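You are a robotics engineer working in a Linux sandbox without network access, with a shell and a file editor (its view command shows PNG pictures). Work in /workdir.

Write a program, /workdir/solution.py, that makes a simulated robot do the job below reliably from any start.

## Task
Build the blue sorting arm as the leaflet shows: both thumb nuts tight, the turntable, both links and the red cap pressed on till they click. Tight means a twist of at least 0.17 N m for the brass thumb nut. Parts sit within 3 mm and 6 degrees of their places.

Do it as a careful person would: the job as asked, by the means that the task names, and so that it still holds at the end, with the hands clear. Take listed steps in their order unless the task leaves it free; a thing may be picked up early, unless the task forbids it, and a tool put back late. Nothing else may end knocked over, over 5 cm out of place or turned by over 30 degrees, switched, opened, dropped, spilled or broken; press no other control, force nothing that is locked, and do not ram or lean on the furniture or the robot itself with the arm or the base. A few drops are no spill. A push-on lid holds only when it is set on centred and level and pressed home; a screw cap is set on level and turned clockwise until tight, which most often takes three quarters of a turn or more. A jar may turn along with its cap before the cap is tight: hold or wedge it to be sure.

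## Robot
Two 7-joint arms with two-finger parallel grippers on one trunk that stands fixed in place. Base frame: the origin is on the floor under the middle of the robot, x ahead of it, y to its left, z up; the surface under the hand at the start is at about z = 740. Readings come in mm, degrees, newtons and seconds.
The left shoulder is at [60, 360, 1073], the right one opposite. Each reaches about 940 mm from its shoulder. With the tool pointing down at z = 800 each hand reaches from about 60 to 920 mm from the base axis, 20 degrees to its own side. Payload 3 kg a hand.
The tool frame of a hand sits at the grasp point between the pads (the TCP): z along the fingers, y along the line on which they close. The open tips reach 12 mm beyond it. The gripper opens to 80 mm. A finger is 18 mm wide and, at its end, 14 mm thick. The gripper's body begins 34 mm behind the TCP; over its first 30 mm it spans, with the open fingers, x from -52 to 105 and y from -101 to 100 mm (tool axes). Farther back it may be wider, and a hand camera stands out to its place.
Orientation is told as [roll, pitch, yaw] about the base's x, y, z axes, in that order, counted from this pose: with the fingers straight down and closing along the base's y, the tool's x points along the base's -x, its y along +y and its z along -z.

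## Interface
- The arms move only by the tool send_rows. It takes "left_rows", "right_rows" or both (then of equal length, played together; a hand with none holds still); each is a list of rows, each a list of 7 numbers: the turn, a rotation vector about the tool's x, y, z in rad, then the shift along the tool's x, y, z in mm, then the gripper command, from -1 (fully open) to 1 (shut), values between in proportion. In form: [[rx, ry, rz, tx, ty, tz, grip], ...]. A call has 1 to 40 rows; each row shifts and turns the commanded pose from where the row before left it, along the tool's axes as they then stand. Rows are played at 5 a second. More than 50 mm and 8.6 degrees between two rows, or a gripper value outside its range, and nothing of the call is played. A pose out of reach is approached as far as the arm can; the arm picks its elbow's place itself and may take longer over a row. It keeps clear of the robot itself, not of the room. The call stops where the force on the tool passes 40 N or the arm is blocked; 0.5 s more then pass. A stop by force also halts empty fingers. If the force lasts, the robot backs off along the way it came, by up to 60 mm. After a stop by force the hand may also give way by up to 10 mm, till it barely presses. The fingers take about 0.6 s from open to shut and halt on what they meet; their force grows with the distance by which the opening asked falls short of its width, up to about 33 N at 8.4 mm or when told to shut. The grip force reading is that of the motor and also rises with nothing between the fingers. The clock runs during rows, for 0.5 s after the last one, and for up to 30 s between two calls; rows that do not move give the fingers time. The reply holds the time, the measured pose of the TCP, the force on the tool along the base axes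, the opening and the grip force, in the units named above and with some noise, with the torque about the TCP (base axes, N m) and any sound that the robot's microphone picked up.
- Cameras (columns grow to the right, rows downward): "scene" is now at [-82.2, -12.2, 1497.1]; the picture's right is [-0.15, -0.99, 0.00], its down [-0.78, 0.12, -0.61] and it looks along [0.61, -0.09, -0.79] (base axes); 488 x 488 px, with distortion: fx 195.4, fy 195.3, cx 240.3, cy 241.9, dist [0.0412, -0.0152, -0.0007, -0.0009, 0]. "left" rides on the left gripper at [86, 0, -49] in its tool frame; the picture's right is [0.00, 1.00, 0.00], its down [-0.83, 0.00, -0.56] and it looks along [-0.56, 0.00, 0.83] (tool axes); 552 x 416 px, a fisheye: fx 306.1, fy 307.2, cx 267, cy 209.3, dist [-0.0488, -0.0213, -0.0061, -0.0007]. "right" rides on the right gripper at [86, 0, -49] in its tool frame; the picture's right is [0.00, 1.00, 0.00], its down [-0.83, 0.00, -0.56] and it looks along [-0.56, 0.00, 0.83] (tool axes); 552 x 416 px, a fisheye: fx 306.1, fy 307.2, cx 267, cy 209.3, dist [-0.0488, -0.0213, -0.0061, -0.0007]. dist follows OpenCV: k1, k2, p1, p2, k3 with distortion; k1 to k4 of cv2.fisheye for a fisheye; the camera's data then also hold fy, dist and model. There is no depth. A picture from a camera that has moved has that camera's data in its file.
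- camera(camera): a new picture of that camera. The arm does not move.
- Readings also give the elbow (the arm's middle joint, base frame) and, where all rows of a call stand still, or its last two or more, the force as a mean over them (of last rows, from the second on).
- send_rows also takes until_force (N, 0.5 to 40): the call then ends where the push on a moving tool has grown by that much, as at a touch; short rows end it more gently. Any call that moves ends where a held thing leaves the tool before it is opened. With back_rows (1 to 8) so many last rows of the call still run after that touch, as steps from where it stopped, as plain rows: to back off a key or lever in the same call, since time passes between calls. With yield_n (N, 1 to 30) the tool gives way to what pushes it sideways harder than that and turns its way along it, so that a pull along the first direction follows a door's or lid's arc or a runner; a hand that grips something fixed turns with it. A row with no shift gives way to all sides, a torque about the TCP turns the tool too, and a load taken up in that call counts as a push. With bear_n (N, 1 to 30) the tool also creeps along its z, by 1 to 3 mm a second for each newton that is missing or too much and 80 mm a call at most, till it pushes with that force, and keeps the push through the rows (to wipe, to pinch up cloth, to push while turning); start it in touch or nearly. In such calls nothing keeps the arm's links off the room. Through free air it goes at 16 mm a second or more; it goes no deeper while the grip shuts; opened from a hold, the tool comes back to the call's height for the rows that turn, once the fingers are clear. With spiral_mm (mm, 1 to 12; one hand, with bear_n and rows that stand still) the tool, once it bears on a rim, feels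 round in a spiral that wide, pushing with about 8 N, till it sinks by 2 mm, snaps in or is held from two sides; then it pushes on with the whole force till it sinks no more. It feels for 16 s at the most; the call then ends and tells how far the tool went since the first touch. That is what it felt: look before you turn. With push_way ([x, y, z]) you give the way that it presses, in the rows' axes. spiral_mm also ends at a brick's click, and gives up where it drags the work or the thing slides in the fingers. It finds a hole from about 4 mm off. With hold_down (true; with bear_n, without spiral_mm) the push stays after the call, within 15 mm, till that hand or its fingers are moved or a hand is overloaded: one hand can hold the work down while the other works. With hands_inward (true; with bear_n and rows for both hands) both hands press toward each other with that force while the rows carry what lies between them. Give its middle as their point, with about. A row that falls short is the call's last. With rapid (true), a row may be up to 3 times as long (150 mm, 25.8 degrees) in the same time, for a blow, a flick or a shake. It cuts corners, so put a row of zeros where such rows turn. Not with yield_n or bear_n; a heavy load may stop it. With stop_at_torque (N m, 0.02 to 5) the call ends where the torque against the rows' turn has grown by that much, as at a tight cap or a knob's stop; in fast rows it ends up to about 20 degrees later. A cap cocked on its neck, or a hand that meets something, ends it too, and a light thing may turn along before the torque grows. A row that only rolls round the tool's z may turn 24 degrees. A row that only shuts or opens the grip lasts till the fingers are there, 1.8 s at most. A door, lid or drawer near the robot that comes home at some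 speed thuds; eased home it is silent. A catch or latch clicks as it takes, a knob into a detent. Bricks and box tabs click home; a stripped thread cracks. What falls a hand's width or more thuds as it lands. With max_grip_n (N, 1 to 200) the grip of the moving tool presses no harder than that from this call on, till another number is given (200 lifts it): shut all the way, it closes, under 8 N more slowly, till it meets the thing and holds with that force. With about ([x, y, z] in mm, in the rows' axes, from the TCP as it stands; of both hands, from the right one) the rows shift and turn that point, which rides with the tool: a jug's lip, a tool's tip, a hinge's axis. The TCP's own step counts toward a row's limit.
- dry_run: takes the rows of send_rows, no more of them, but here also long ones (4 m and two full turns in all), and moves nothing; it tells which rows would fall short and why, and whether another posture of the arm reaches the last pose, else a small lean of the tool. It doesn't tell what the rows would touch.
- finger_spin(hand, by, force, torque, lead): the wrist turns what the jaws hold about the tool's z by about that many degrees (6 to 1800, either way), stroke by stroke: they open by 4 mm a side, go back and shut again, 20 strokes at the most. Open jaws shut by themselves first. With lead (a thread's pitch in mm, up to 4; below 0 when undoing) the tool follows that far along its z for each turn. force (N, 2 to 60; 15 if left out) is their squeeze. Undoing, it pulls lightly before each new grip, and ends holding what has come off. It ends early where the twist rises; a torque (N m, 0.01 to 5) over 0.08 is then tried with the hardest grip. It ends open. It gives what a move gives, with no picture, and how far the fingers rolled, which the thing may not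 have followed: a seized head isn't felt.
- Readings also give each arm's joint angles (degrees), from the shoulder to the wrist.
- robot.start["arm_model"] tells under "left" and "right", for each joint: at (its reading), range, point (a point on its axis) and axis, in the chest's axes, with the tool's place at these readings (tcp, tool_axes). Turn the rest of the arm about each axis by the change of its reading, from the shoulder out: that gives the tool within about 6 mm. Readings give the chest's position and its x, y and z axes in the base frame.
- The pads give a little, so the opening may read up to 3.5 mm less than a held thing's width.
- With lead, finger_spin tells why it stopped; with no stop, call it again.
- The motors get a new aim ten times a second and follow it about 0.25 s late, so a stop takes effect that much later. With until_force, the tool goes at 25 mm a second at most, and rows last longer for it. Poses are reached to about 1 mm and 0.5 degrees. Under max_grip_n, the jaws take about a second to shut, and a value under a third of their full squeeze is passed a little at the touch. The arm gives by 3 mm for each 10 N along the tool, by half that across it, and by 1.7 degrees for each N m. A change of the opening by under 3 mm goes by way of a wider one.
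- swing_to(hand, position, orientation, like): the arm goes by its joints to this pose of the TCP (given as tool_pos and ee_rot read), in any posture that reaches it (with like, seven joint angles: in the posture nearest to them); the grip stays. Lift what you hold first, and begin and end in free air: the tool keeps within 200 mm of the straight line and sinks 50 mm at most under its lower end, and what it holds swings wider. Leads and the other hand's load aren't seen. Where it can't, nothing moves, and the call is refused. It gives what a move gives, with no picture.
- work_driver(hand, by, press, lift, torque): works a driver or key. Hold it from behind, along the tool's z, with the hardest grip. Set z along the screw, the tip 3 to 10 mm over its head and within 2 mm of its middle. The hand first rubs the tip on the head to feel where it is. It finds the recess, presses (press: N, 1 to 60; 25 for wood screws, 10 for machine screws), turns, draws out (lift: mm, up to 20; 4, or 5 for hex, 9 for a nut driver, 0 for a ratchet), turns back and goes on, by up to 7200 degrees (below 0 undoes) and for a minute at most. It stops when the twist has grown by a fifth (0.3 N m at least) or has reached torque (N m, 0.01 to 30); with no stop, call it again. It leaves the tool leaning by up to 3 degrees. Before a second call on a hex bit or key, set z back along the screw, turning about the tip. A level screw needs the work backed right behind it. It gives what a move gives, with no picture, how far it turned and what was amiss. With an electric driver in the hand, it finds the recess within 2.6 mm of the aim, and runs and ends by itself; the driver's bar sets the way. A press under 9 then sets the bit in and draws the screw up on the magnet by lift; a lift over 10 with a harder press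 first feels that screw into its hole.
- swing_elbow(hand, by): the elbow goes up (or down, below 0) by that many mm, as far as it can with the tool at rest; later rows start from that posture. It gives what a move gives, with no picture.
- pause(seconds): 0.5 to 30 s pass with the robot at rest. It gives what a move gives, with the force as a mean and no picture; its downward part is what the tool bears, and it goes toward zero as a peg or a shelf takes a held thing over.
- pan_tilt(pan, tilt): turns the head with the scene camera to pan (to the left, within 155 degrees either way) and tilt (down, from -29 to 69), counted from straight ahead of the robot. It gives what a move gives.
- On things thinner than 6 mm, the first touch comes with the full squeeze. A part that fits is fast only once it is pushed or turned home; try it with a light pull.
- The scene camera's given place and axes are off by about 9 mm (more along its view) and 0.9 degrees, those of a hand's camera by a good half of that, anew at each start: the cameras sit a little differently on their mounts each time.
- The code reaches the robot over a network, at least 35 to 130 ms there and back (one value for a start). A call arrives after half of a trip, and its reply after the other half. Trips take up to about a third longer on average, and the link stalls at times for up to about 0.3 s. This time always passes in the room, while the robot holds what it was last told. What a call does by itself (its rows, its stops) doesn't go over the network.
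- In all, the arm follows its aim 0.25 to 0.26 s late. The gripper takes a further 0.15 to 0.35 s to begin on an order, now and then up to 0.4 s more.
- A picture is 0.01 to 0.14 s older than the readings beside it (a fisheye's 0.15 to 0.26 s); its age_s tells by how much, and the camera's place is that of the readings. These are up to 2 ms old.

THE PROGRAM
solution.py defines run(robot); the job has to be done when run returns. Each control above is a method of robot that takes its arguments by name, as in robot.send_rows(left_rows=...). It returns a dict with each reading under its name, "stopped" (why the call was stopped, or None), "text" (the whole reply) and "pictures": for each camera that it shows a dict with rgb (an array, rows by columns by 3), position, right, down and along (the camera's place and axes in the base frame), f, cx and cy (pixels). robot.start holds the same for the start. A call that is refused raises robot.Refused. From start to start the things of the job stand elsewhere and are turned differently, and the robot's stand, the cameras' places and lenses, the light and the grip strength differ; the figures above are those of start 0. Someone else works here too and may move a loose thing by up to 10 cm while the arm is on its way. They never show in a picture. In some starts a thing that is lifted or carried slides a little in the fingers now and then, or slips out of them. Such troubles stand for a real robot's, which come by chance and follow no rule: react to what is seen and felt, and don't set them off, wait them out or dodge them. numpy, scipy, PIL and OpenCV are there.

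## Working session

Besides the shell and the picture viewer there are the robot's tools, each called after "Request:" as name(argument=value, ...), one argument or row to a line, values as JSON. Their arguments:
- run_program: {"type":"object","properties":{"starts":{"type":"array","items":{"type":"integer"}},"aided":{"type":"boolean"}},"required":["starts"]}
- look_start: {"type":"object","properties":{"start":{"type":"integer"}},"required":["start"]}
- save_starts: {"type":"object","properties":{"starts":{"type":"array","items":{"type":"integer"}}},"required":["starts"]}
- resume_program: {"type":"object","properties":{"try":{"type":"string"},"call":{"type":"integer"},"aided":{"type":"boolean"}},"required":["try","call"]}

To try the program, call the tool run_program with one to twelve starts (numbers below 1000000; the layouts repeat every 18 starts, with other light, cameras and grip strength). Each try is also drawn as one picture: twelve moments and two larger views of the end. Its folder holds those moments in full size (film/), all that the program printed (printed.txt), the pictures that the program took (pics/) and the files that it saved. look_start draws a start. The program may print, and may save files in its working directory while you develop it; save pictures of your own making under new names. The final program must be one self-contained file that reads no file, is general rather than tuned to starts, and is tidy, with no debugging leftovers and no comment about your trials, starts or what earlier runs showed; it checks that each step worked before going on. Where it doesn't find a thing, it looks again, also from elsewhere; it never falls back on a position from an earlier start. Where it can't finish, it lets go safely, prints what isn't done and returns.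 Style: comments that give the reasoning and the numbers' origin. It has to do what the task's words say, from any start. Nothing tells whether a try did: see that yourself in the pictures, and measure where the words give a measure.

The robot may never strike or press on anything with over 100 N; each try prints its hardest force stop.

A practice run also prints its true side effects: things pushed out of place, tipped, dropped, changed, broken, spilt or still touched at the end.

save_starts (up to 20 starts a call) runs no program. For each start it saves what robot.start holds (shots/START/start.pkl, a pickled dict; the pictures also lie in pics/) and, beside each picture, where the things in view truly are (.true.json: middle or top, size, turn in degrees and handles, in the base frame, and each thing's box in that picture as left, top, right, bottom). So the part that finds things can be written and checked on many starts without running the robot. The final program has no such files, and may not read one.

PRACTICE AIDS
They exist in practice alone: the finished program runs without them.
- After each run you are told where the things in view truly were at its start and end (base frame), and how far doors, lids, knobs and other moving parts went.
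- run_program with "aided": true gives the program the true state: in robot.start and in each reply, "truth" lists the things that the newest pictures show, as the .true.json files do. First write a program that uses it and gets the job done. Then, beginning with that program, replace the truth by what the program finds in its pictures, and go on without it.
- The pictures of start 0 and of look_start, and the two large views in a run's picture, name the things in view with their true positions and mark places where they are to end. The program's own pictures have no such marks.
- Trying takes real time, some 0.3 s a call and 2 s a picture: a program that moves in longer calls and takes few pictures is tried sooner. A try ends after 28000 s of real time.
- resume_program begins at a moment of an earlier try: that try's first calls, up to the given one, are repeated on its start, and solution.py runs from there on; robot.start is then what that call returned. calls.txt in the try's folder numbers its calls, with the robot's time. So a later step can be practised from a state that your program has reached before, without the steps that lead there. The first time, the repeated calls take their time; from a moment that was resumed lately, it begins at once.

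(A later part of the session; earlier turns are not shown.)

```bash
cd /workdir; cat src/80_job.py | head -c 29000
```

```text
# --------------------------------------------------------------------------------------------
# The job
# --------------------------------------------------------------------------------------------

PITCH = 1.0    # the nuts go down by 1 mm a turn
ATTEMPTS = 12  # carries for one part, stopovers included


class Job:
    def __init__(self, robot):
        self.room = Room([Arm(robot, side) for side in ('left', 'right')])
        self.eyes = Eyes(self.room)
        self.twist = 0.25   # N m for the nuts: half as much again as the 0.17 that the task asks for

    def go(self, arm, pose):
        self.eyes.use(arm)
        if not self.room.travel(arm, pose):
            raise Trouble(f'the {arm.side} hand has no clear way there')

    def reach_for(self, arm, part, tool, width):
        """Bring the open fingers round a part, looking once more on the way."""
        arm.shunned.append(tool)
        arm.asked = width + SPARE
        self.go(arm, tool @ shift(-BACK * Z))
        try:
            self.eyes.check(self.eyes.picture(arm), part)
        except Trouble:
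            arm.shunned.pop()
            raise
        arm.glide(tool @ shift(-4 * Z), 5, until_force=4)
        if not arm.stopped:
            arm.settle(tool @ shift(-4 * Z), 1.0)
            arm.glide(tool, 2, until_force=4)
        if not arm.near(tool, 3, 3):
            arm.glide(arm.aim @ shift(-BACK * Z))
            raise Trouble('the fingers met something on their way to it')
        arm.shunned.pop()

    def take(self, part, carry, out):
        _, arm, tool, pose, width, _ = carry
        self.reach_for(arm, part, tool, width)
        arm.open(0)
        arm.send(still=2)
        # By the task, the opening may read up to 3.5 mm less than the width held.
        if not max(width - 4, 2) < arm.opening < width + 2:
            arm.shunned.append(tool)
            self.let_go(arm, width)
            raise Trouble(f'the fingers did not close on its {width:.0f} mm')
        # The pads have centred and squared it; the hand's miss remains along them.
        miss = untwist(inv(arm.pose) @ tool) * (1, 0, 1, 0, 1, 0)
        arm.part, arm.hold, arm.held_width = part, twist(miss) @ inv(tool) @ pose, arm.opening
        part.fitted = part.fast = False
        arm.glide(shift(out) @ arm.aim, 5, until_force=12)
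        if arm.stopped:
            arm.shunned.append(tool)
            self.let_go(arm, width)
            raise Trouble('it is caught on something')

    def let_go(self, arm, width):
        if arm.part:
            arm.part.pose, arm.part = arm.pose @ arm.hold, None
        arm.open(width + SPARE)
        arm.send(still=1)
        arm.glide(arm.aim @ shift(-BACK * Z))

    def bring(self, arm, berths):
        """Carry the held part to just before a berth and look at it there; returns the berth and its pose in it."""
        for _ in range(3):
            plan = berthing(self.room, arm, berths)
            if not plan:
                break
            berth, pose = plan
            hover = shift(-berth.way * (berth.lead + HOVER)) @ pose
            self.go(arm, hover @ inv(arm.hold))
            view = self.eyes.measure_hold(arm)
            if np.less(apart(arm.pose @ arm.hold, hover), (5, 5)).all():
                if berth.final:
                    self.eyes.measure_mates(arm.part, self.eyes.build_views + [view])
                return berth, pose
        raise Trouble('the hand can not bring it there as it is held')

    def seat(self, arm, entry, home):
        """Feel the held part along the way between two tool poses; returns how far short of the end it stays."""
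        way = unit(home[:3, 3] - entry[:3, 3])

        def short():
            return (home[:3, 3] - arm.pose[:3, 3]) @ way

        arm.glide(entry, 5, until_force=4)
        if not arm.stopped:
            arm.settle(entry)
        for _ in range(4):
            arm.glide(shift(way * (short() + 2)) @ arm.aim, 2, until_force=3)
            before = short()
            if arm.clicked or before < 1.5:
                break
            # A plain push first: a spiral drags the work about when the part is already in its slot.
            arm.bear(way, 6)
            if short() > max(before - 1.5, 2.5) and not arm.clicked:
                arm.bear(way, 6, spiral_mm=3)
            if short() > before - 1.5 or short() < 1.5:
                break
        return short()

    def press(self, arm, home, way):
        """Press a part that is on its shaft till it clicks."""
        if angle(way, -Z) < 45:
            for force in (8, 13, 18):
                if not arm.clicked:
                    arm.bear(way, force)
            return
        # Pushed from the side, the stack sways by some 4 mm and then is levered up, so that the shaft
        # no longer lines up.  So the pushes go past that sway, slope downward, and stay under the 14 N
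        # at which the board slides.
        for depth, drop in ((4, 0.5), (6, 1.2), (7.5, 2), (3, 2.5), (8, 3)):
            if not arm.clicked and (depth < 4 or -arm.force @ way < 8):
                arm.glide(shift(depth * way - drop * Z) @ home, 2, until_force=7)
        arm.glide(home, 3)
        arm.settle(home, 1.5, 2)

    def insert(self, arm, berth, pose):
        """One go at sliding the held part into a berth; where it fails, the part is drawn back."""
        part = arm.part
        entry = shift(-berth.way * (berth.lead + 3)) @ pose
        if berth.final:
            entry, pose = (part.kind.nearest(self.room.goal(part, back), pose) for back in (part.lead + 3, part.thread))
        entry, home = entry @ inv(arm.hold), pose @ inv(arm.hold)
        clicks, arm.clicked = berth.final and part.clicks, False
        short = self.seat(arm, entry, home)
        if clicks and short < 5:
            self.press(arm, home, berth.way)
        # Half of the shortest guided way, 6 mm, tells a part that is in from one that stands on the rim.
        if not (arm.clicked if clicks else short < 3):
            farthest = arm.pose
            arm.glide(shift(-3 * berth.way) @ farthest)   # the push ends first, lest that pass for a pull
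            arm.glide(shift(-berth.way * HOVER) @ entry, 4, until_force=10)
            if not arm.stopped:
                return False
            arm.glide(farthest, 3, until_force=10)   # it holds against a pull, so it is on after all
        part.fast = clicks
        return True

    def lower(self, arm, pose):
        """Set the held part down by touch."""
        arm.glide(shift(4 * Z) @ pose @ inv(arm.hold), 4, until_force=3)
        if not arm.stopped:
            arm.glide(shift(-HOVER * Z) @ arm.aim, 2, until_force=3)

    def put(self, arm, berths):
        """Put the held part in a berth and let go; True if that was its final place."""
        for _ in range(3):
            berth, pose = self.bring(arm, berths)
            if not berth.lead:
                self.lower(arm, pose)
            if not berth.lead or self.insert(arm, berth, pose):
                self.let_go(arm, arm.held_width + 0.5)
                return berth.final
        arm.part.balked = berth.final
        raise Trouble('it does not go in')

    def free_hands(self):
        for arm in self.room.arms:
            if arm.part:
                self.eyes.measure_hold(arm)
                self.put(arm, Planner(self.room, arm.part).anywhere())

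    def tighten(self, nut):
        """Screw a nut down from straight above, with the fingertips 2 mm short of its underside."""
        room = self.room
        grips = Grips([shift(0, 0, 14.2) @ POINTING_DOWN], [24.5], [0])
        nut.pose = shift(0, 0, max(nut.pose[2, 3] - room.goal(nut)[2, 3], 0)) @ room.goal(nut)
        stations = [Station(room, arm, nut, grips, nut.pose @ NUT.alike, HOVER * Z) for arm in room.arms]
        found = [(best[0] - 0.5 * (s.arm is self.eyes.active), s) for s in stations if (best := best_grip(grips, [s]))]
        if not found:
            raise Trouble('no hand reaches it from straight above')
        station = min(found, key=lambda f: f[0])[1]
        arm = station.arm
        self.reach_for(arm, nut, station.best(0)[0], 24.5)
        arm.settle(station.best(0)[0])
        # Fingers that roll without taking the nut along must not run down onto the clamp plate.
        lowest = room.goal(nut)[2, 3] + 12.3
        for _ in range(4):
            turns = min((arm.pose[2, 3] - lowest) / PITCH, 3)
            if turns > 0.3 and not arm.stopped:
                # A lighter squeeze slips on the tight nut before the twist is felt to rise.
                arm.read(arm.robot.finger_spin(hand=arm.side, by=360 * turns, force=30, torque=self.twist, lead=PITCH))
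                arm.aim, arm.asked = arm.pose, arm.opening
        tight = 'torque asked for' in arm.stopped
        arm.glide(arm.aim @ shift(-BACK * Z))
        if not tight:
            self.twist = 0.21   # a weak grip may slip short of 0.25
            raise Trouble('it did not come tight')

    def attempt(self, part):
        """One carry of the part, to its place or to a stopover."""
        eyes = self.eyes
        part.missing = False
        eyes.find_lost()
        if part.pose is None or not eyes.measure(part):
            raise Trouble('it is not to be seen')
        if not self.is_on(part):
            planner = Planner(self.room, part)
            carry = planner.next_carry()
            if not carry:
                raise Trouble('there is no grip on it')
            self.take(part, carry, planner.out)
            if not self.put(carry.arm, [carry.berth]):
                return
            if not eyes.verify(part, part.thread):
                raise Trouble('it does not sit in its place')
        if part.thread:
            part.fitted = False
            self.tighten(part)
            if not eyes.verify(part):
                raise Trouble('it is tight, but not down on the clamp plate')
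        part.pose, part.fitted = part.kind.nearest(part.pose, self.room.goal(part)), True

    def is_on(self, part):
        """Whether a part needs no more carrying: a nut is on its stud, another in its place and clicked if it should."""
        if part.thread:
            off = apply(inv(self.room.goal(part)), part.pose[:3, 3])
            return norm(off[:2]) < 4 and off[2] < part.thread + 3 and part.kind.steepness(part.pose) < 15
        return part.fast == part.clicks and (self.room.off_goal(part) < (part.leeway if part.fast else 1) * ALLOWED).all()

    def advance(self, part):
        """One step toward having a part in its place."""
        room, eyes = self.room, self.eyes
        self.free_hands()
        if part.balked:   # the fault may be with what it goes into
            part.balked = False
            if not all([eyes.verify(mate) for mate in part.mates]):
                raise Trouble('what it goes on is out of place')
        self.attempt(part)
        if part.fitted:
            for arm in room.arms:
                arm.shunned.clear()
            last = all(part.fitted for part in room.parts)
            eyes.recheck(eyes.close_views(room.base.marks + 60 * Z, 260) if last else eyes.build_views)

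    def build(self):
        """Work on the first part that is not in its place, till none is left or one has used up its attempts."""
        attempts = collections.Counter()
        while (part := next((p for p in self.room.parts if not p.fitted), None)) and attempts[part] < ATTEMPTS:
            attempts[part] += 1
            succeeds(part.name, self.advance, part)

    def finish(self):
        """Set down what is still held, and take both hands clear."""
        any(succeeds('setting down', self.free_hands) for _ in range(3))
        for arm in self.room.arms:
            any(succeeds('clearing the hands', self.eyes.park, arm) for _ in range(3))


def succeeds(what, action, *arguments):
    """Whether an action goes through.  After a Trouble, a refused call or any other fault the robot stands still."""
    try:
        action(*arguments)
    except Exception as fault:
        print(f'{what}: {fault}')
        return False
    return True


def run(robot):
    job = Job(robot)
    if any(succeeds('looking round', job.eyes.survey) for _ in range(3)):
        job.build()
    job.finish()
    left = [part.name for part in job.room.parts if not part.fitted]
    print('Not done: ' + ', '.join(left) if left else 'The sorting arm is built.')
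```

```bash
cd /workdir; cat src/10_geometry.py src/20_kit.py
```

```text
"""Build the blue sorting arm as its leaflet shows.

The hand cameras are first calibrated on the kit's base.  Then each part, in the leaflet's order,
is found and measured by fitting its model to the pictures, carried with a grip that is clear at
both ends, felt into its place, and looked at again.  A part that lies the wrong way up is first
set down the right way; one that slid, fell or did not go home is found and fitted anew.

Lengths are in mm, angles in degrees, forces in N.  A pose is a 4 x 4 matrix in the base frame.
"""
import collections
import functools
import itertools
import math

import cv2
import numpy as np
from scipy.spatial import ConvexHull, cKDTree
from scipy.spatial.transform import Rotation


class Trouble(Exception):
    """An attempt has failed; after a fresh look another may succeed."""


# --------------------------------------------------------------------------------------------
# Poses
# --------------------------------------------------------------------------------------------

X, Y, Z = np.eye(3)
SAME = np.eye(4)


def norm(v):
    return np.linalg.norm(v, axis=-1)


def unit(v):
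    v = np.asarray(v, float)
    return v / (norm(v)[..., None] + 1e-12)


def angle(a, b):
    return np.degrees(np.arccos(np.clip((unit(a) * unit(b)).sum(-1), -1, 1)))


def bearing(v):
    return np.degrees(np.arctan2(v[..., 1], v[..., 0]))


def frame(axes=None, place=(0, 0, 0)):
    pose = np.eye(4)
    if axes is not None:
        pose[:3, :3] = axes
    pose[:3, 3] = place
    return pose


def shift(*place):
    return frame(None, place if len(place) == 3 else place[0])


def spin(axis, degrees, about=(0, 0, 0)):
    axes = Rotation.from_rotvec(unit(axis) * math.radians(degrees)).as_matrix()
    return frame(axes, about - axes @ about)


def align(a, b, about=(0, 0, 0)):
    """The smallest turn that takes direction a to b."""
    axis = np.cross(unit(a), unit(b))
    if norm(axis) < 1e-6:
        axis = np.cross(a, X if abs(unit(a)[0]) < 0.9 else Y)
    return spin(axis, angle(a, b), about)


def inv(pose):
    return frame(pose[:3, :3].T, -pose[:3, :3].T @ pose[:3, 3])


def apply(pose, points):
    return np.asarray(points) @ pose[:3, :3].T + pose[:3, 3]


def moved(poses, points):
    """Points under many poses at once."""
    return points @ poses[..., :3, :3].swapaxes(-1, -2) + poses[..., None, :3, 3]


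def twist(v):
    """Pose from a shift and a rotation vector (rad); untwist is the reverse."""
    return frame(Rotation.from_rotvec(v[3:]).as_matrix(), v[:3])


def untwist(pose):
    return np.r_[pose[:3, 3], Rotation.from_matrix(pose[:3, :3]).as_rotvec()]


def apart(a, b, point=(0, 0, 0)):
    """Distance (of a point that rides with them) and angle between two poses."""
    cosine = (np.trace(a[:3, :3].T @ b[:3, :3]) - 1) / 2
    return norm(apply(a, point) - apply(b, point)), math.degrees(math.acos(np.clip(cosine, -1, 1)))


def between(a, b, step, turn=8.0):
    """Poses on the straight way from a to b, without a, at most step mm and turn degrees apart."""
    way = untwist(inv(a) @ b)
    count = max(1, math.ceil(max(norm(way[:3]) / step, math.degrees(norm(way[3:])) / turn)))
    return [a @ twist(way * k / count) for k in range(1, count + 1)]


# --------------------------------------------------------------------------------------------
# Shapes: unions of convex prisms with holes
# --------------------------------------------------------------------------------------------

class Solid:
    """A convex body between two outlines.  Paint only adds edges and colour to a face."""

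    def __init__(self, low, high, colour=None, holes=(), smooth=False, paint=False):
        self.low, self.high, self.colour = low, high, colour
        self.holes, self.smooth, self.paint = holes, smooth, paint
        self.corners = np.vstack([low, high])
        end = np.cross(low[1] - low[0], low[2] - low[1])
        normals = unit(np.vstack([np.cross(np.roll(low, -1, 0) - low, high - low), end, end]))
        on = np.vstack([low, low[:1], high[:1]])
        normals *= np.sign(((on - self.corners.mean(0)) * normals).sum(1))[:, None]
        self.planes = np.c_[normals, (normals * on).sum(1)]

    def edges(self, step):
        """Points along the edges, each with the edge's direction."""
        found = [np.zeros((0, 6))]
        if self.smooth:
            for ring in (self.low, self.high):
                middle = ring.mean(0)
                u, v = ring[0] - middle, ring[len(ring) // 4] - middle
                count = max(8, round(2 * math.pi * norm(u) / step))
                a = (np.arange(count)[:, None] + 0.5) * 2 * math.pi / count
                found.append(np.c_[middle + u * np.cos(a) + v * np.sin(a),
                                   unit(v * np.cos(a) - u * np.sin(a))])
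            return np.vstack(found)
        ends = np.vstack([np.roll(self.low, -1, 0), np.roll(self.high, -1, 0), self.high])
        for a, b in zip(np.vstack([self.low, self.high, self.low]), ends):
            count = max(round(norm(b - a) / step), int(norm(b - a) > 2.2))
            along = (np.arange(count)[:, None] + 0.5) / max(count, 1)
            found.append(np.c_[a + (b - a) * along, np.tile(unit(b - a), (count, 1))])
        return np.vstack(found)

    def outline(self):
        """Corners, with points between them on long edges, which a fisheye bends."""
        return np.vstack([self.corners, self.edges(15.0)[:, :3]])

    def skin(self, step):
        """Points on all faces and edges."""
        def spread(a, b):
            count = math.ceil(np.max(norm(b - a)) / step) + 1
            return np.linspace(a, b, count).reshape(-1, 3)

        rims = [spread(ring, np.roll(ring, -1, 0)) for ring in (self.low, self.high)]
        return np.vstack([spread(*rims)] + [spread(rim, rim.mean(0) + 0 * rim) for rim in rims])


def prism(outline, start, end, axis='z', colour=None, **more):
    """An outline drawn out along an axis: (x, y) along z, (x, z) along y."""
    order = {'z': [0, 1, 2], 'y': [0, 2, 1]}[axis]
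    low, high = (np.c_[outline, np.full(len(outline), float(h))][:, order] for h in (start, end))
    return Solid(low, high, colour, **more)


def box(xs, ys, zs, colour=None, **more):
    """Each extent is a pair of limits, or a width about zero."""
    (x0, x1), (y0, y1), zs = (sorted(v) if np.ndim(v) else (-v / 2, v / 2) for v in (xs, ys, zs))
    return prism([(x0, y0), (x1, y0), (x1, y1), (x0, y1)], *zs, 'z', colour, **more)


def rod(diameter, start, end, colour=None, at=(0, 0), axis='z', **more):
    a = np.linspace(0, 2 * math.pi, 24 if diameter > 12 else 12, endpoint=False)
    ring = np.c_[np.cos(a), np.sin(a)] * diameter / 2 + at
    return prism(ring, start, end, axis, colour, smooth=True, **more)


def around(middle, width):
    return middle - width / 2, middle + width / 2


def thin(points, cell):
    """One point of each cell of a grid."""
    return points[np.unique(np.round(points / cell).astype(int), axis=0, return_index=True)[1]]


class Shape:
    """Solids together, with what the cameras and the collision tests need of them.

    step: the spacing of points on its edges.  contrast: the slope, in grey levels a pixel, from
    which an edge counts in full; grain makes slopes of up to 3.
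    """

    def __init__(self, solids, step=2.0, contrast=10):
        self.solids, self.step, self.contrast = solids, step, contrast
        self.bodies = [s for s in solids if not s.paint]
        self.holes = [(i, hole) for i, body in enumerate(self.bodies) for hole in body.holes]
        every = self.bodies + [hole for _, hole in self.holes]
        self.planes = np.vstack([s.planes for s in every])
        self.first = np.cumsum([0] + [len(s.planes) for s in every])[:-1]
        self.sign = np.where(np.arange(len(self.planes)) < sum(len(s.planes) for s in self.bodies), 1, -1)
        self.corners = np.vstack([s.corners for s in self.bodies])
        self.low, self.high = self.corners.min(0), self.corners.max(0)
        self.middle = (self.low + self.high) / 2
        self.radius = norm(self.corners - self.middle).max()

    def inside(self, points):
        within = np.maximum.reduceat(points @ self.planes[:, :3].T - self.planes[:, 3], self.first, 1) < 1e-6
        for j, (i, _) in enumerate(self.holes, len(self.bodies)):
            within[:, i] &= ~within[:, j]
        return within[:, :len(self.bodies)].any(1)

    def hides(self, points, eye, slack=0.2):
        """Which points the shape hides from the eye; slack keeps it from hiding its own skin."""
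        gap = self.planes[:, 3] - slack * self.sign - points @ self.planes[:, :3].T
        rate = (eye - points) @ self.planes[:, :3].T + 1e-9
        cut = gap / rate
        enter = np.maximum(np.maximum.reduceat(np.where(rate < 0, cut, -1e9), self.first, 1), 0)
        leave = np.minimum(np.minimum.reduceat(np.where(rate > 0, cut, 1e9), self.first, 1), 1)
        hit = enter < leave
        for j, (i, _) in enumerate(self.holes, len(self.bodies)):
            hit[:, i] &= (enter[:, j] > enter[:, i]) | (leave[:, j] < leave[:, i])
        return hit[:, :len(self.bodies)].any(1)

    def edges(self):
        """True edges only: a small ring round a seam between flush solids lies just half inside."""
        found = []
        a = np.arange(24)[:, None] * math.pi / 12 + 0.1
        for solid in self.solids + [hole for _, hole in self.holes]:
            edge = solid.edges(self.step)
            u = unit(np.cross(edge[:, 3:], (0.31, 0.53, 0.79)))[:, None]
            ring = edge[:, None, :3] + 0.45 * (u * np.cos(a) + np.cross(edge[:, None, 3:], u) * np.sin(a))
            count = self.inside(ring.reshape(-1, 3)).reshape(-1, 24).sum(1)
            found.append(edge[solid.paint | ((count % 24 > 0) & (abs(count - 12) > 1))])
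        return np.vstack(found)

    def shafts(self):
        """Points along the axes of the round bodies, with direction and radius."""
        found = [np.zeros((0, 7))]
        for body in self.bodies:
            if body.smooth:
                a, b = body.low.mean(0), body.high.mean(0)
                count = max(1, round(norm(b - a) / self.step))
                points = a + (b - a) * (np.arange(count)[:, None] + 0.5) / count
                found.append(np.c_[points, np.tile([*unit(b - a), norm(body.low[0] - a)], (count, 1))])
        return np.vstack(found)

    def lines(self, eye):
        """The edges, and the outlines of the round bodies as seen from the eye."""
        middle, axis, radius = self.shafts[:, :3], self.shafts[:, 3:6], self.shafts[:, 6:]
        out = eye - middle
        out -= axis * (out * axis).sum(1, keepdims=True)
        near = np.minimum(radius / (norm(out)[:, None] + 1e-9), 1)
        side = np.cross(axis, unit(out)) * np.sqrt(1 - near ** 2)
        return np.vstack([self.edges] + [np.c_[middle + radius * (unit(out) * near + k * side), axis]
                                         for k in (1, -1)])

    def aspects(self):
        """Directions all round the shape; for each, 64 of the lines seen from there, and their full count."""
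        k = np.arange(200) + 0.5
        ways = np.c_[np.sqrt(1 - (k / 100 - 1) ** 2)[:, None] * np.c_[np.cos(2.4 * k), np.sin(2.4 * k)], k / 100 - 1]
        seen = [lines[~self.hides(lines[:, :3], eye)]
                for eye in self.middle + ways * (200 + self.radius) for lines in [self.lines(eye)]]
        return (ways, np.array([s[np.linspace(0, len(s) - 1, 64).astype(int)] for s in seen]),
                np.array([len(s) for s in seen]))

    def cloud(self):
        """Points on the surface, dense along the edges, for collision tests.  Slabs add edges only."""
        faces = [thin(s.skin(3.0), 5.0) for s in self.bodies if np.sort(np.ptp(s.corners, axis=0))[1] < 100]
        edges = [s.edges(2.5)[:, :3] for s in self.bodies]
        return thin(np.vstack([self.corners] + edges + faces), 1.6)
# --------------------------------------------------------------------------------------------
# The kit.  Sizes were measured in close pictures of the parts.  Each part is drawn as it stands
# in the finished arm, with its origin underneath: x runs from the rest post to the large servo,
# y along the two studs.
# --------------------------------------------------------------------------------------------

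TABLE = 740.0   # from the task
MAT = 9.0       # thickness of the board on which the kit is laid out
BOTH = (1, -1)

BASE = Shape([box((-130, 60), 150, (0, 8), 'white'),
              box(around(10, 48.7), 28.6, (8, 21), 'white', holes=[box(around(10, 41), 21.4, (8, 21))]),
              *[rod(13.8, 8, 44, 'white', (0, 56 * k)) for k in BOTH],
              *[rod(6, 44, 60, 'steel', (0, 56 * k)) for k in BOTH],
              rod(11.8, 8, 55, 'white', (-110, 0)),
              rod(27, 55, 65.5, 'white', (-110, 0), holes=[rod(21, 59, 65.5, None, (-110, 0))])], 3.0)


def slotted_rack(x, y, size, slot):
    return box(around(x, size[0]), around(y, size[1]), (0, size[2]), 'wood',
               holes=[box(around(x, slot[0]), around(y, slot[1]), (0, size[2]))])


# The board and its racks, about the place where the base stands on it.
BOARD = Shape([box((-200, 130), 680, (-MAT, 0), 'board')], 10.0)
RACKS = Shape([*[slotted_rack(60, y, (59.5, 16.3, 11.6), (50.7, 7.7)) for y in (300, 245)],
               *[slotted_rack(75, y, (29.2, 17.2, 19.7), (20.8, 8.6)) for y in (185, 135)],
               *[box(around(-155, 50), around(235 + 35 * k, 7.7), (0, 8), 'wood') for k in BOTH],
               box(around(-20, 21.5), around(-235, 36), (0, 8), 'wood'),
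               *[box(around(90, 21.5), around(-235 + 38 * k, 8), (0, 65), 'wood',
                     holes=[box(around(90, 8), around(-235 + 38 * k, 8), (58, 65))]) for k in BOTH]], 3.0)

# What stands round the board, with some margin: a wall on the right, a cloth and a binder on the left.
SURROUNDS = [box((-1500, 600), (-900, -635), (-800, 1500)), box((-35, 225), (525, 785), (-MAT, 50)),
             box((275, 600), (710, 850), (-MAT, 330))]

# The leaflet, about the middle of its foot; it leans back by 30 degrees.
LEAFLET = Shape([box((0, 3), 424, (0, 340), 'white')], 10.0)
LEAFLET_LEAN = spin(Y, 30)


class Kind:
    """A kind of part.

    spins: into how many equal steps its symmetry about z divides a turn (12 stands for round).
    flips: whether it is the same upside down.
    holds: where the pads can take it: (point, closing axis, width, cost).
    """

    def __init__(self, name, colour, solids, holds, spins=1, flips=False, **looks):
        self.name, self.colour, self.holds = name, colour, holds
        self.shape, self.round = Shape(solids, **looks), spins == 12
        overs = [SAME, spin(Y, 180, self.shape.middle)] if flips else [SAME]
        self.alike = np.array([over @ spin(Z, 360 * k / spins) for over in overs for k in range(spins)])

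    def centre(self):
        """Centre of gravity; steel weighs about six times as much as the plastics."""
        mass = [ConvexHull(s.corners).volume * (6 if s.colour == 'steel' else 1) for s in self.shape.bodies]
        return np.average([s.corners.mean(0) for s in self.shape.bodies], axis=0, weights=mass)

    def rests(self):
        """The poses in which the part lies still on the plane z = 0, the upright one first."""
        found = []
        planes = ConvexHull(self.shape.corners).equations
        for down in planes[np.argsort(planes[:, 2]), :3]:
            if self.round:
                down = np.array([math.hypot(*down[:2]), 0, down[2]])
            if any(angle(self.alike[:, :3, :3] @ down, -pose[2, :3]).min() < 12 for pose in found):
                continue
            pose = self.grounded(align(down, -Z))
            if self.footing(pose) > 0.1 * apply(pose, self.centre)[2]:
                found.append(pose)
        return found

    def lies(self):
        """The poses in which it may be found, and their lean: at rest, or propped on an edge, at any yaw."""
        most = min(54, 900 / self.shape.radius)   # the board's edge props a small part more steeply
        leans = [(0, 0), *itertools.product(np.linspace(0, most, round(most / 18) + 1)[1:], range(0, 360, 60))]
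        poses = [self.grounded(spin(spin(Z, toward)[:3, 0], lean) @ rest)
                 for rest in self.rests for lean, toward in leans]
        yaws = np.array([spin(Z, yaw) for yaw in range(0, 360, 10)])
        return ((yaws[:, None] @ np.array(poses)).reshape(-1, 4, 4),
                np.tile([lean for lean, _ in leans], len(yaws) * len(self.rests)))

    def marrow(self):
        """Points inside the solids that have the part's main colour."""
        points = np.random.default_rng(0).uniform(self.shape.low, self.shape.high, (4000, 3))
        return points[Shape([s for s in self.shape.bodies if s.colour == self.colour]).inside(points)][:24]

    def grounded(self, pose):
        """The pose moved so that the centre of gravity is over the origin and the part touches z = 0."""
        centre = apply(pose, self.centre)
        return shift(-centre[0], -centre[1], -apply(pose, self.shape.corners)[:, 2].min()) @ pose

    def footing(self, pose):
        """How far the centre of gravity lies within the footprint of a grounded pose."""
        corners = apply(pose, self.shape.corners)
        feet = corners[corners[:, 2] < 0.5, :2]
        return -ConvexHull(np.vstack([feet + d for d in 0.01 * np.eye(3, 2)])).equations[:, 2].max()

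    def steepness(self, pose):
        """By how many degrees the part's axis is off upright."""
        return angle(self.alike[:, :3, 2] @ pose[:3, :3].T, Z).min()

    def rolled(self, pose):
        """A round part's pose, turned about its axis so that its y is level, as in its rests."""
        return pose @ spin(Z, bearing(-pose[2, :3])) if self.round else pose

    def levelled(self, pose):
        """The pose tipped about the centre of gravity to the nearest rest."""
        pose = self.rolled(pose)
        downs = np.array([pose[:3, :3] @ same[:3, :3] @ -rest[2, :3] for rest in self.rests for same in self.alike])
        return align(downs[downs[:, 2].argmin()], -Z, apply(pose, self.centre)) @ pose

    def nearest(self, pose, to):
        """Of the poses that put the part just where pose does, the one most like another."""
        options = pose @ self.alike
        best = options[np.argmax((options[:, :3, :3] * to[:3, :3]).sum((1, 2)))]
        if self.round:
            turn = best[:3, :3].T @ to[:3, :3]
            best = best @ spin(Z, math.degrees(math.atan2(turn[1, 0] - turn[0, 1], turn[0, 0] + turn[1, 1])))
        return best


SERVO = Kind('large servo', 'black',
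             [box((-10, 30), 20, (0, 36), 'black'), box((-17, 37), 20, (27, 29.5), 'black'),
              rod(11, 36, 41, 'black'), box(6, 6, (41, 47.5), 'brass'),
              *[box((-8, 28), (10 * k, 10.3 * k), (2, 12), 'red', paint=True) for k in BOTH]],
             [((10, 0, 28), Y, 20, 0), ((10, 0, 18), Y, 20, 0.5), ((10, 0, 14), X, 40, 1),
              ((10, 0, 28.2), X, 54, 1), ((19, 0, 18), Z, 36, 2)])

PLATE = Kind('clamp plate', 'white',
             [box(36, 136, (0, 5), 'white', holes=[rod(14, 0, 5), *[rod(6.7, 0, 5, None, (0, 56 * k)) for k in BOTH]])],
             [((0, 0, 2.5), X, 36, 0), ((0, 20.5, 2.5), X, 36, 0.5), ((0, 40, 2.5), X, 36, 1.5),
              ((8, 25, 2.5), Z, 5, 3)], spins=2, flips=True, step=3.0)

NUT = Kind('thumb nut', 'brass',
           [rod(d, *zs, 'brass', holes=[rod(6.3, *zs)]) for d, zs in ((14.5, (0, 4.6)), (24.5, (4.6, 14.2)))],
           [((0, 0, 9.4), Y, 24.5, 0), ((0, 0, 7), Z, 14.2, 3)], spins=12)

TURNTABLE = Kind('turntable', 'blue',
                 [box(55.7, 84, (0, 6), 'blue', holes=[box(6.5, 6.5, (0, 6))]),
                  *[box(55.7, around(32 * k, 12.5), (6, 20), 'blue', holes=[box(49, around(32 * k, 5.8), (6, 20))])
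                    for k in BOTH]],
                 [((0, 0, 3), X, 56, 0), ((0, 32, 10), X, 56, 3), ((0, 32, 15), Y, 12.8, 3),
                  ((18, 0, 3), Z, 6, 4)], spins=2, step=3.0)

SIDE = Kind('side plate', 'blue',
            [box(48, 5, (0, 17.6), 'blue'), *[box((7 * k, 24 * k), 5, (17.6, 47), 'blue') for k in BOTH],
             *[box((7 * k, 17.8 * k), 5, (47, 57.5), 'blue') for k in BOTH]],
            [((0, 0, 38), X, 48, 0), ((0, 0, 28), X, 48, 0.3), ((15.5, 0, 40), Y, 5, 1.5)], spins=2)

SMALL = Kind('small servo', 'black',
             [box(12.8, (-15.7, 11.2), (0, 28.5), 'black'),
              *[box((6.4 * k, 11.3 * k), (2.9 * j, 5.4 * j), (0, 28.5), 'white') for k in BOTH for j in BOTH],
              rod(11.5, 11.2, 15.3, 'black', (0, 22), 'y'), box(5.7, (15.3, 20.7), around(22, 5.7), 'brass')],
             [((0, -11.5, 20), X, 13, 0), ((0, -11.5, 12), X, 13, 0.5), ((0, 2.5, 22), Y, 36.8, 1.5),
              ((0, 0, 14), X, 23, 2), ((0, -3, 14.3), Z, 28.8, 2)])

BRIDGE = Kind('bridge', 'blue',
              [box(48, 79, (0, 5), 'blue', holes=[box(37, around(32 * k, 6), (0, 5)) for k in BOTH]),
               box(10, 30, (5, 17), 'blue')],
              [((0, 0, 12), X, 10, 0), ((0, 0, 12), Y, 30, 0.5), ((0, 0, 2.5), X, 48, 1.5),
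               ((15, 0, 2.5), Z, 5, 4)], spins=2, step=3.0)

# The link is pressed on at its hole, so a grip costs the more the farther it is from there.
LINK = Kind('link', 'blue',
            [box(18, 6, (0, 71), 'blue', holes=[prism([(-3.4, 5.6), (3.4, 5.6), (3.4, 12.4), (-3.4, 12.4)], -3, 3, 'y')]),
             *[prism([(2.7 * k, 71), (9 * k, 71), (9 * k, 84), (5.7 * k, 84)], -3, 3, 'y', 'blue') for k in BOTH]],
            [*[((0, 0, z), Y, 6, z / 20 - 2) for z in (46, 52, 60)],
             *[((0, 0, z), X, 18, z / 12) for z in (12, 24, 36, 48, 60)]], spins=2)

MAGNET = Kind('electromagnet', 'steel', [rod(20, 0, 20, 'steel'), rod(5, 20, 62.5, 'steel')],
              [((0, 0, 34), Y, 5, 0), ((0, 0, 44), Y, 5, 0.5), ((0, 0, 13), Y, 20, 0)],
              spins=12)

HEAD = Kind('wooden head', 'orange', [box(26, 26, (0, 30), 'orange', holes=[rod(6.2, 0, 30)])],
            [((0, 0, 20), Y, 26, 0), ((0, 0, 14), Y, 26, 0.2), ((4, 0, 15), Z, 30, 3)], spins=4, flips=True)

FOREARM = Kind('forearm', 'blue',
               [box(30, 28, (0, 4.5), 'blue', holes=[rod(6.5, 0, 4.5)]), box((60, 70), 20, (24.5, 32), 'blue'),
                *[prism([(15, 0), (117, 46), (117, 59), (15, 10)], 10 * k, 14 * k, 'y', 'blue') for k in BOTH],
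                rod(4.5, -62, 62, 'steel', (109.7, 52), 'y')],
               [((65, 0, 28.5), Y, 28, 0), ((80, 0, 36), Y, 28, 0.5), ((48, 0, 20.5), Y, 28, 1)], step=3.0)

# The gloss on the cap's dome must not pass for the hole in its underside, hence the high contrast.
CAP = Kind('red cap', 'red', [rod(15.7, 0, 12.7, 'red', holes=[rod(5.5, 0, 10)])],
           [((0, 0, 7), Y, 16, 0), ((0, 0, 6.5), Z, 13.4, 3)], spins=12, contrast=26)


class Thing:
    """A shape at a pose; the pose is None while it is not known."""

    def __init__(self, shape, pose=None):
        self.shape, self.pose = shape, pose

    @property
    def middle(self):
        return apply(self.pose, self.shape.middle)

    @property
    def bottom(self):
        return apply(self.pose, self.shape.corners)[:, 2].min()

    @property
    def marks(self):
        """A few points spread over its edges."""
        return apply(self.pose, thin(self.shape.edges[:, :3], self.shape.radius / 3))


class Part(Thing):
    """One part and how it is fitted.

    place: its pose on the base; rack: its pose on the board as the kit is laid out, if it has one.
    way, lead: the direction in which it goes home, and for how far it is guided on that way.
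    mates: the parts that decide where it goes, since they have some play on the base.
    thread: how much of the way it has to be screwed.
    """

    def __init__(self, kind, place, lead, mates=(), rack=None, way=-Z, clicks=False, side=0, thread=0):
        super().__init__(kind.shape)
        self.kind, self.place, self.lead, self.mates = kind, place, lead, mates
        self.rack, self.way, self.clicks, self.thread = rack, way, clicks, thread
        self.name = ('', 'left ', 'right ')[side] + kind.name
        self.fitted = False     # it sits in its place
        self.fast = False       # it has clicked, and must not be pulled at again
        self.balked = False     # it would not go in
        self.last_seen = None   # where to look first when its pose is not known
        self.missing = False    # it has been sought in vain

    @property
    def leeway(self):
        """By what factor its miss may seem too large: pictures err by a millimetre, and a click tells more."""
        return 2.2 if self.fast else 1.3

    def lose(self, place=None):
        self.last_seen = self.middle if place is None else place
        self.pose, self.fitted, self.missing = None, False, False


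def leaflet_steps():
    """The parts in the leaflet's order.  Heights add up from the sizes above."""
    def facing(k):
        return spin(Z, 0 if k > 0 else 180)

    servo = Part(SERVO, shift(0, 0, 8), 13)
    plate = Part(PLATE, shift(0, 0, 44), 17, rack=shift(-155, 235, 8))
    nuts = [Part(NUT, shift(0, 56 * k, 49), 12, side=k, thread=6) for k in BOTH]
    turntable = Part(TURNTABLE, shift(0, 0, 50), 6, [servo], clicks=True)
    sides = [Part(SIDE, shift(0, 32 * k, 56), 14, [turntable], shift(60, y, 0), side=k)
             for k, y in ((-1, 245), (1, 300))]
    smalls = [Part(SMALL, shift(0, 32 * k, 74) @ facing(k), 40, [side], shift(-20, y, 0) @ facing(k), side=k)
              for k, y, side in zip((-1, 1), (215, 290), sides)]
    bridge = Part(BRIDGE, shift(0, 0, 103), 11, sides)
    links = [Part(LINK, shift(0, 51.3 * k, 86.3), 6, [small], shift(75, y, 0), -k * Y, True, k)
             for k, y, small in zip((-1, 1), (135, 185), smalls)]
    magnet = Part(MAGNET, shift(-110, 0, 59.5), 7)
    head = Part(HEAD, shift(-110, 0, 79), 43, [magnet])
    forearm = Part(FOREARM, shift(-110, 0, 109), 13, [magnet], shift(-20, -235, 8))
    cap = Part(CAP, shift(-110, 0, 115), 7.5, [magnet], clicks=True)
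    return [servo, plate, *nuts, turntable, *sides, *smalls, bridge, *links, magnet, head, forearm, cap]
```

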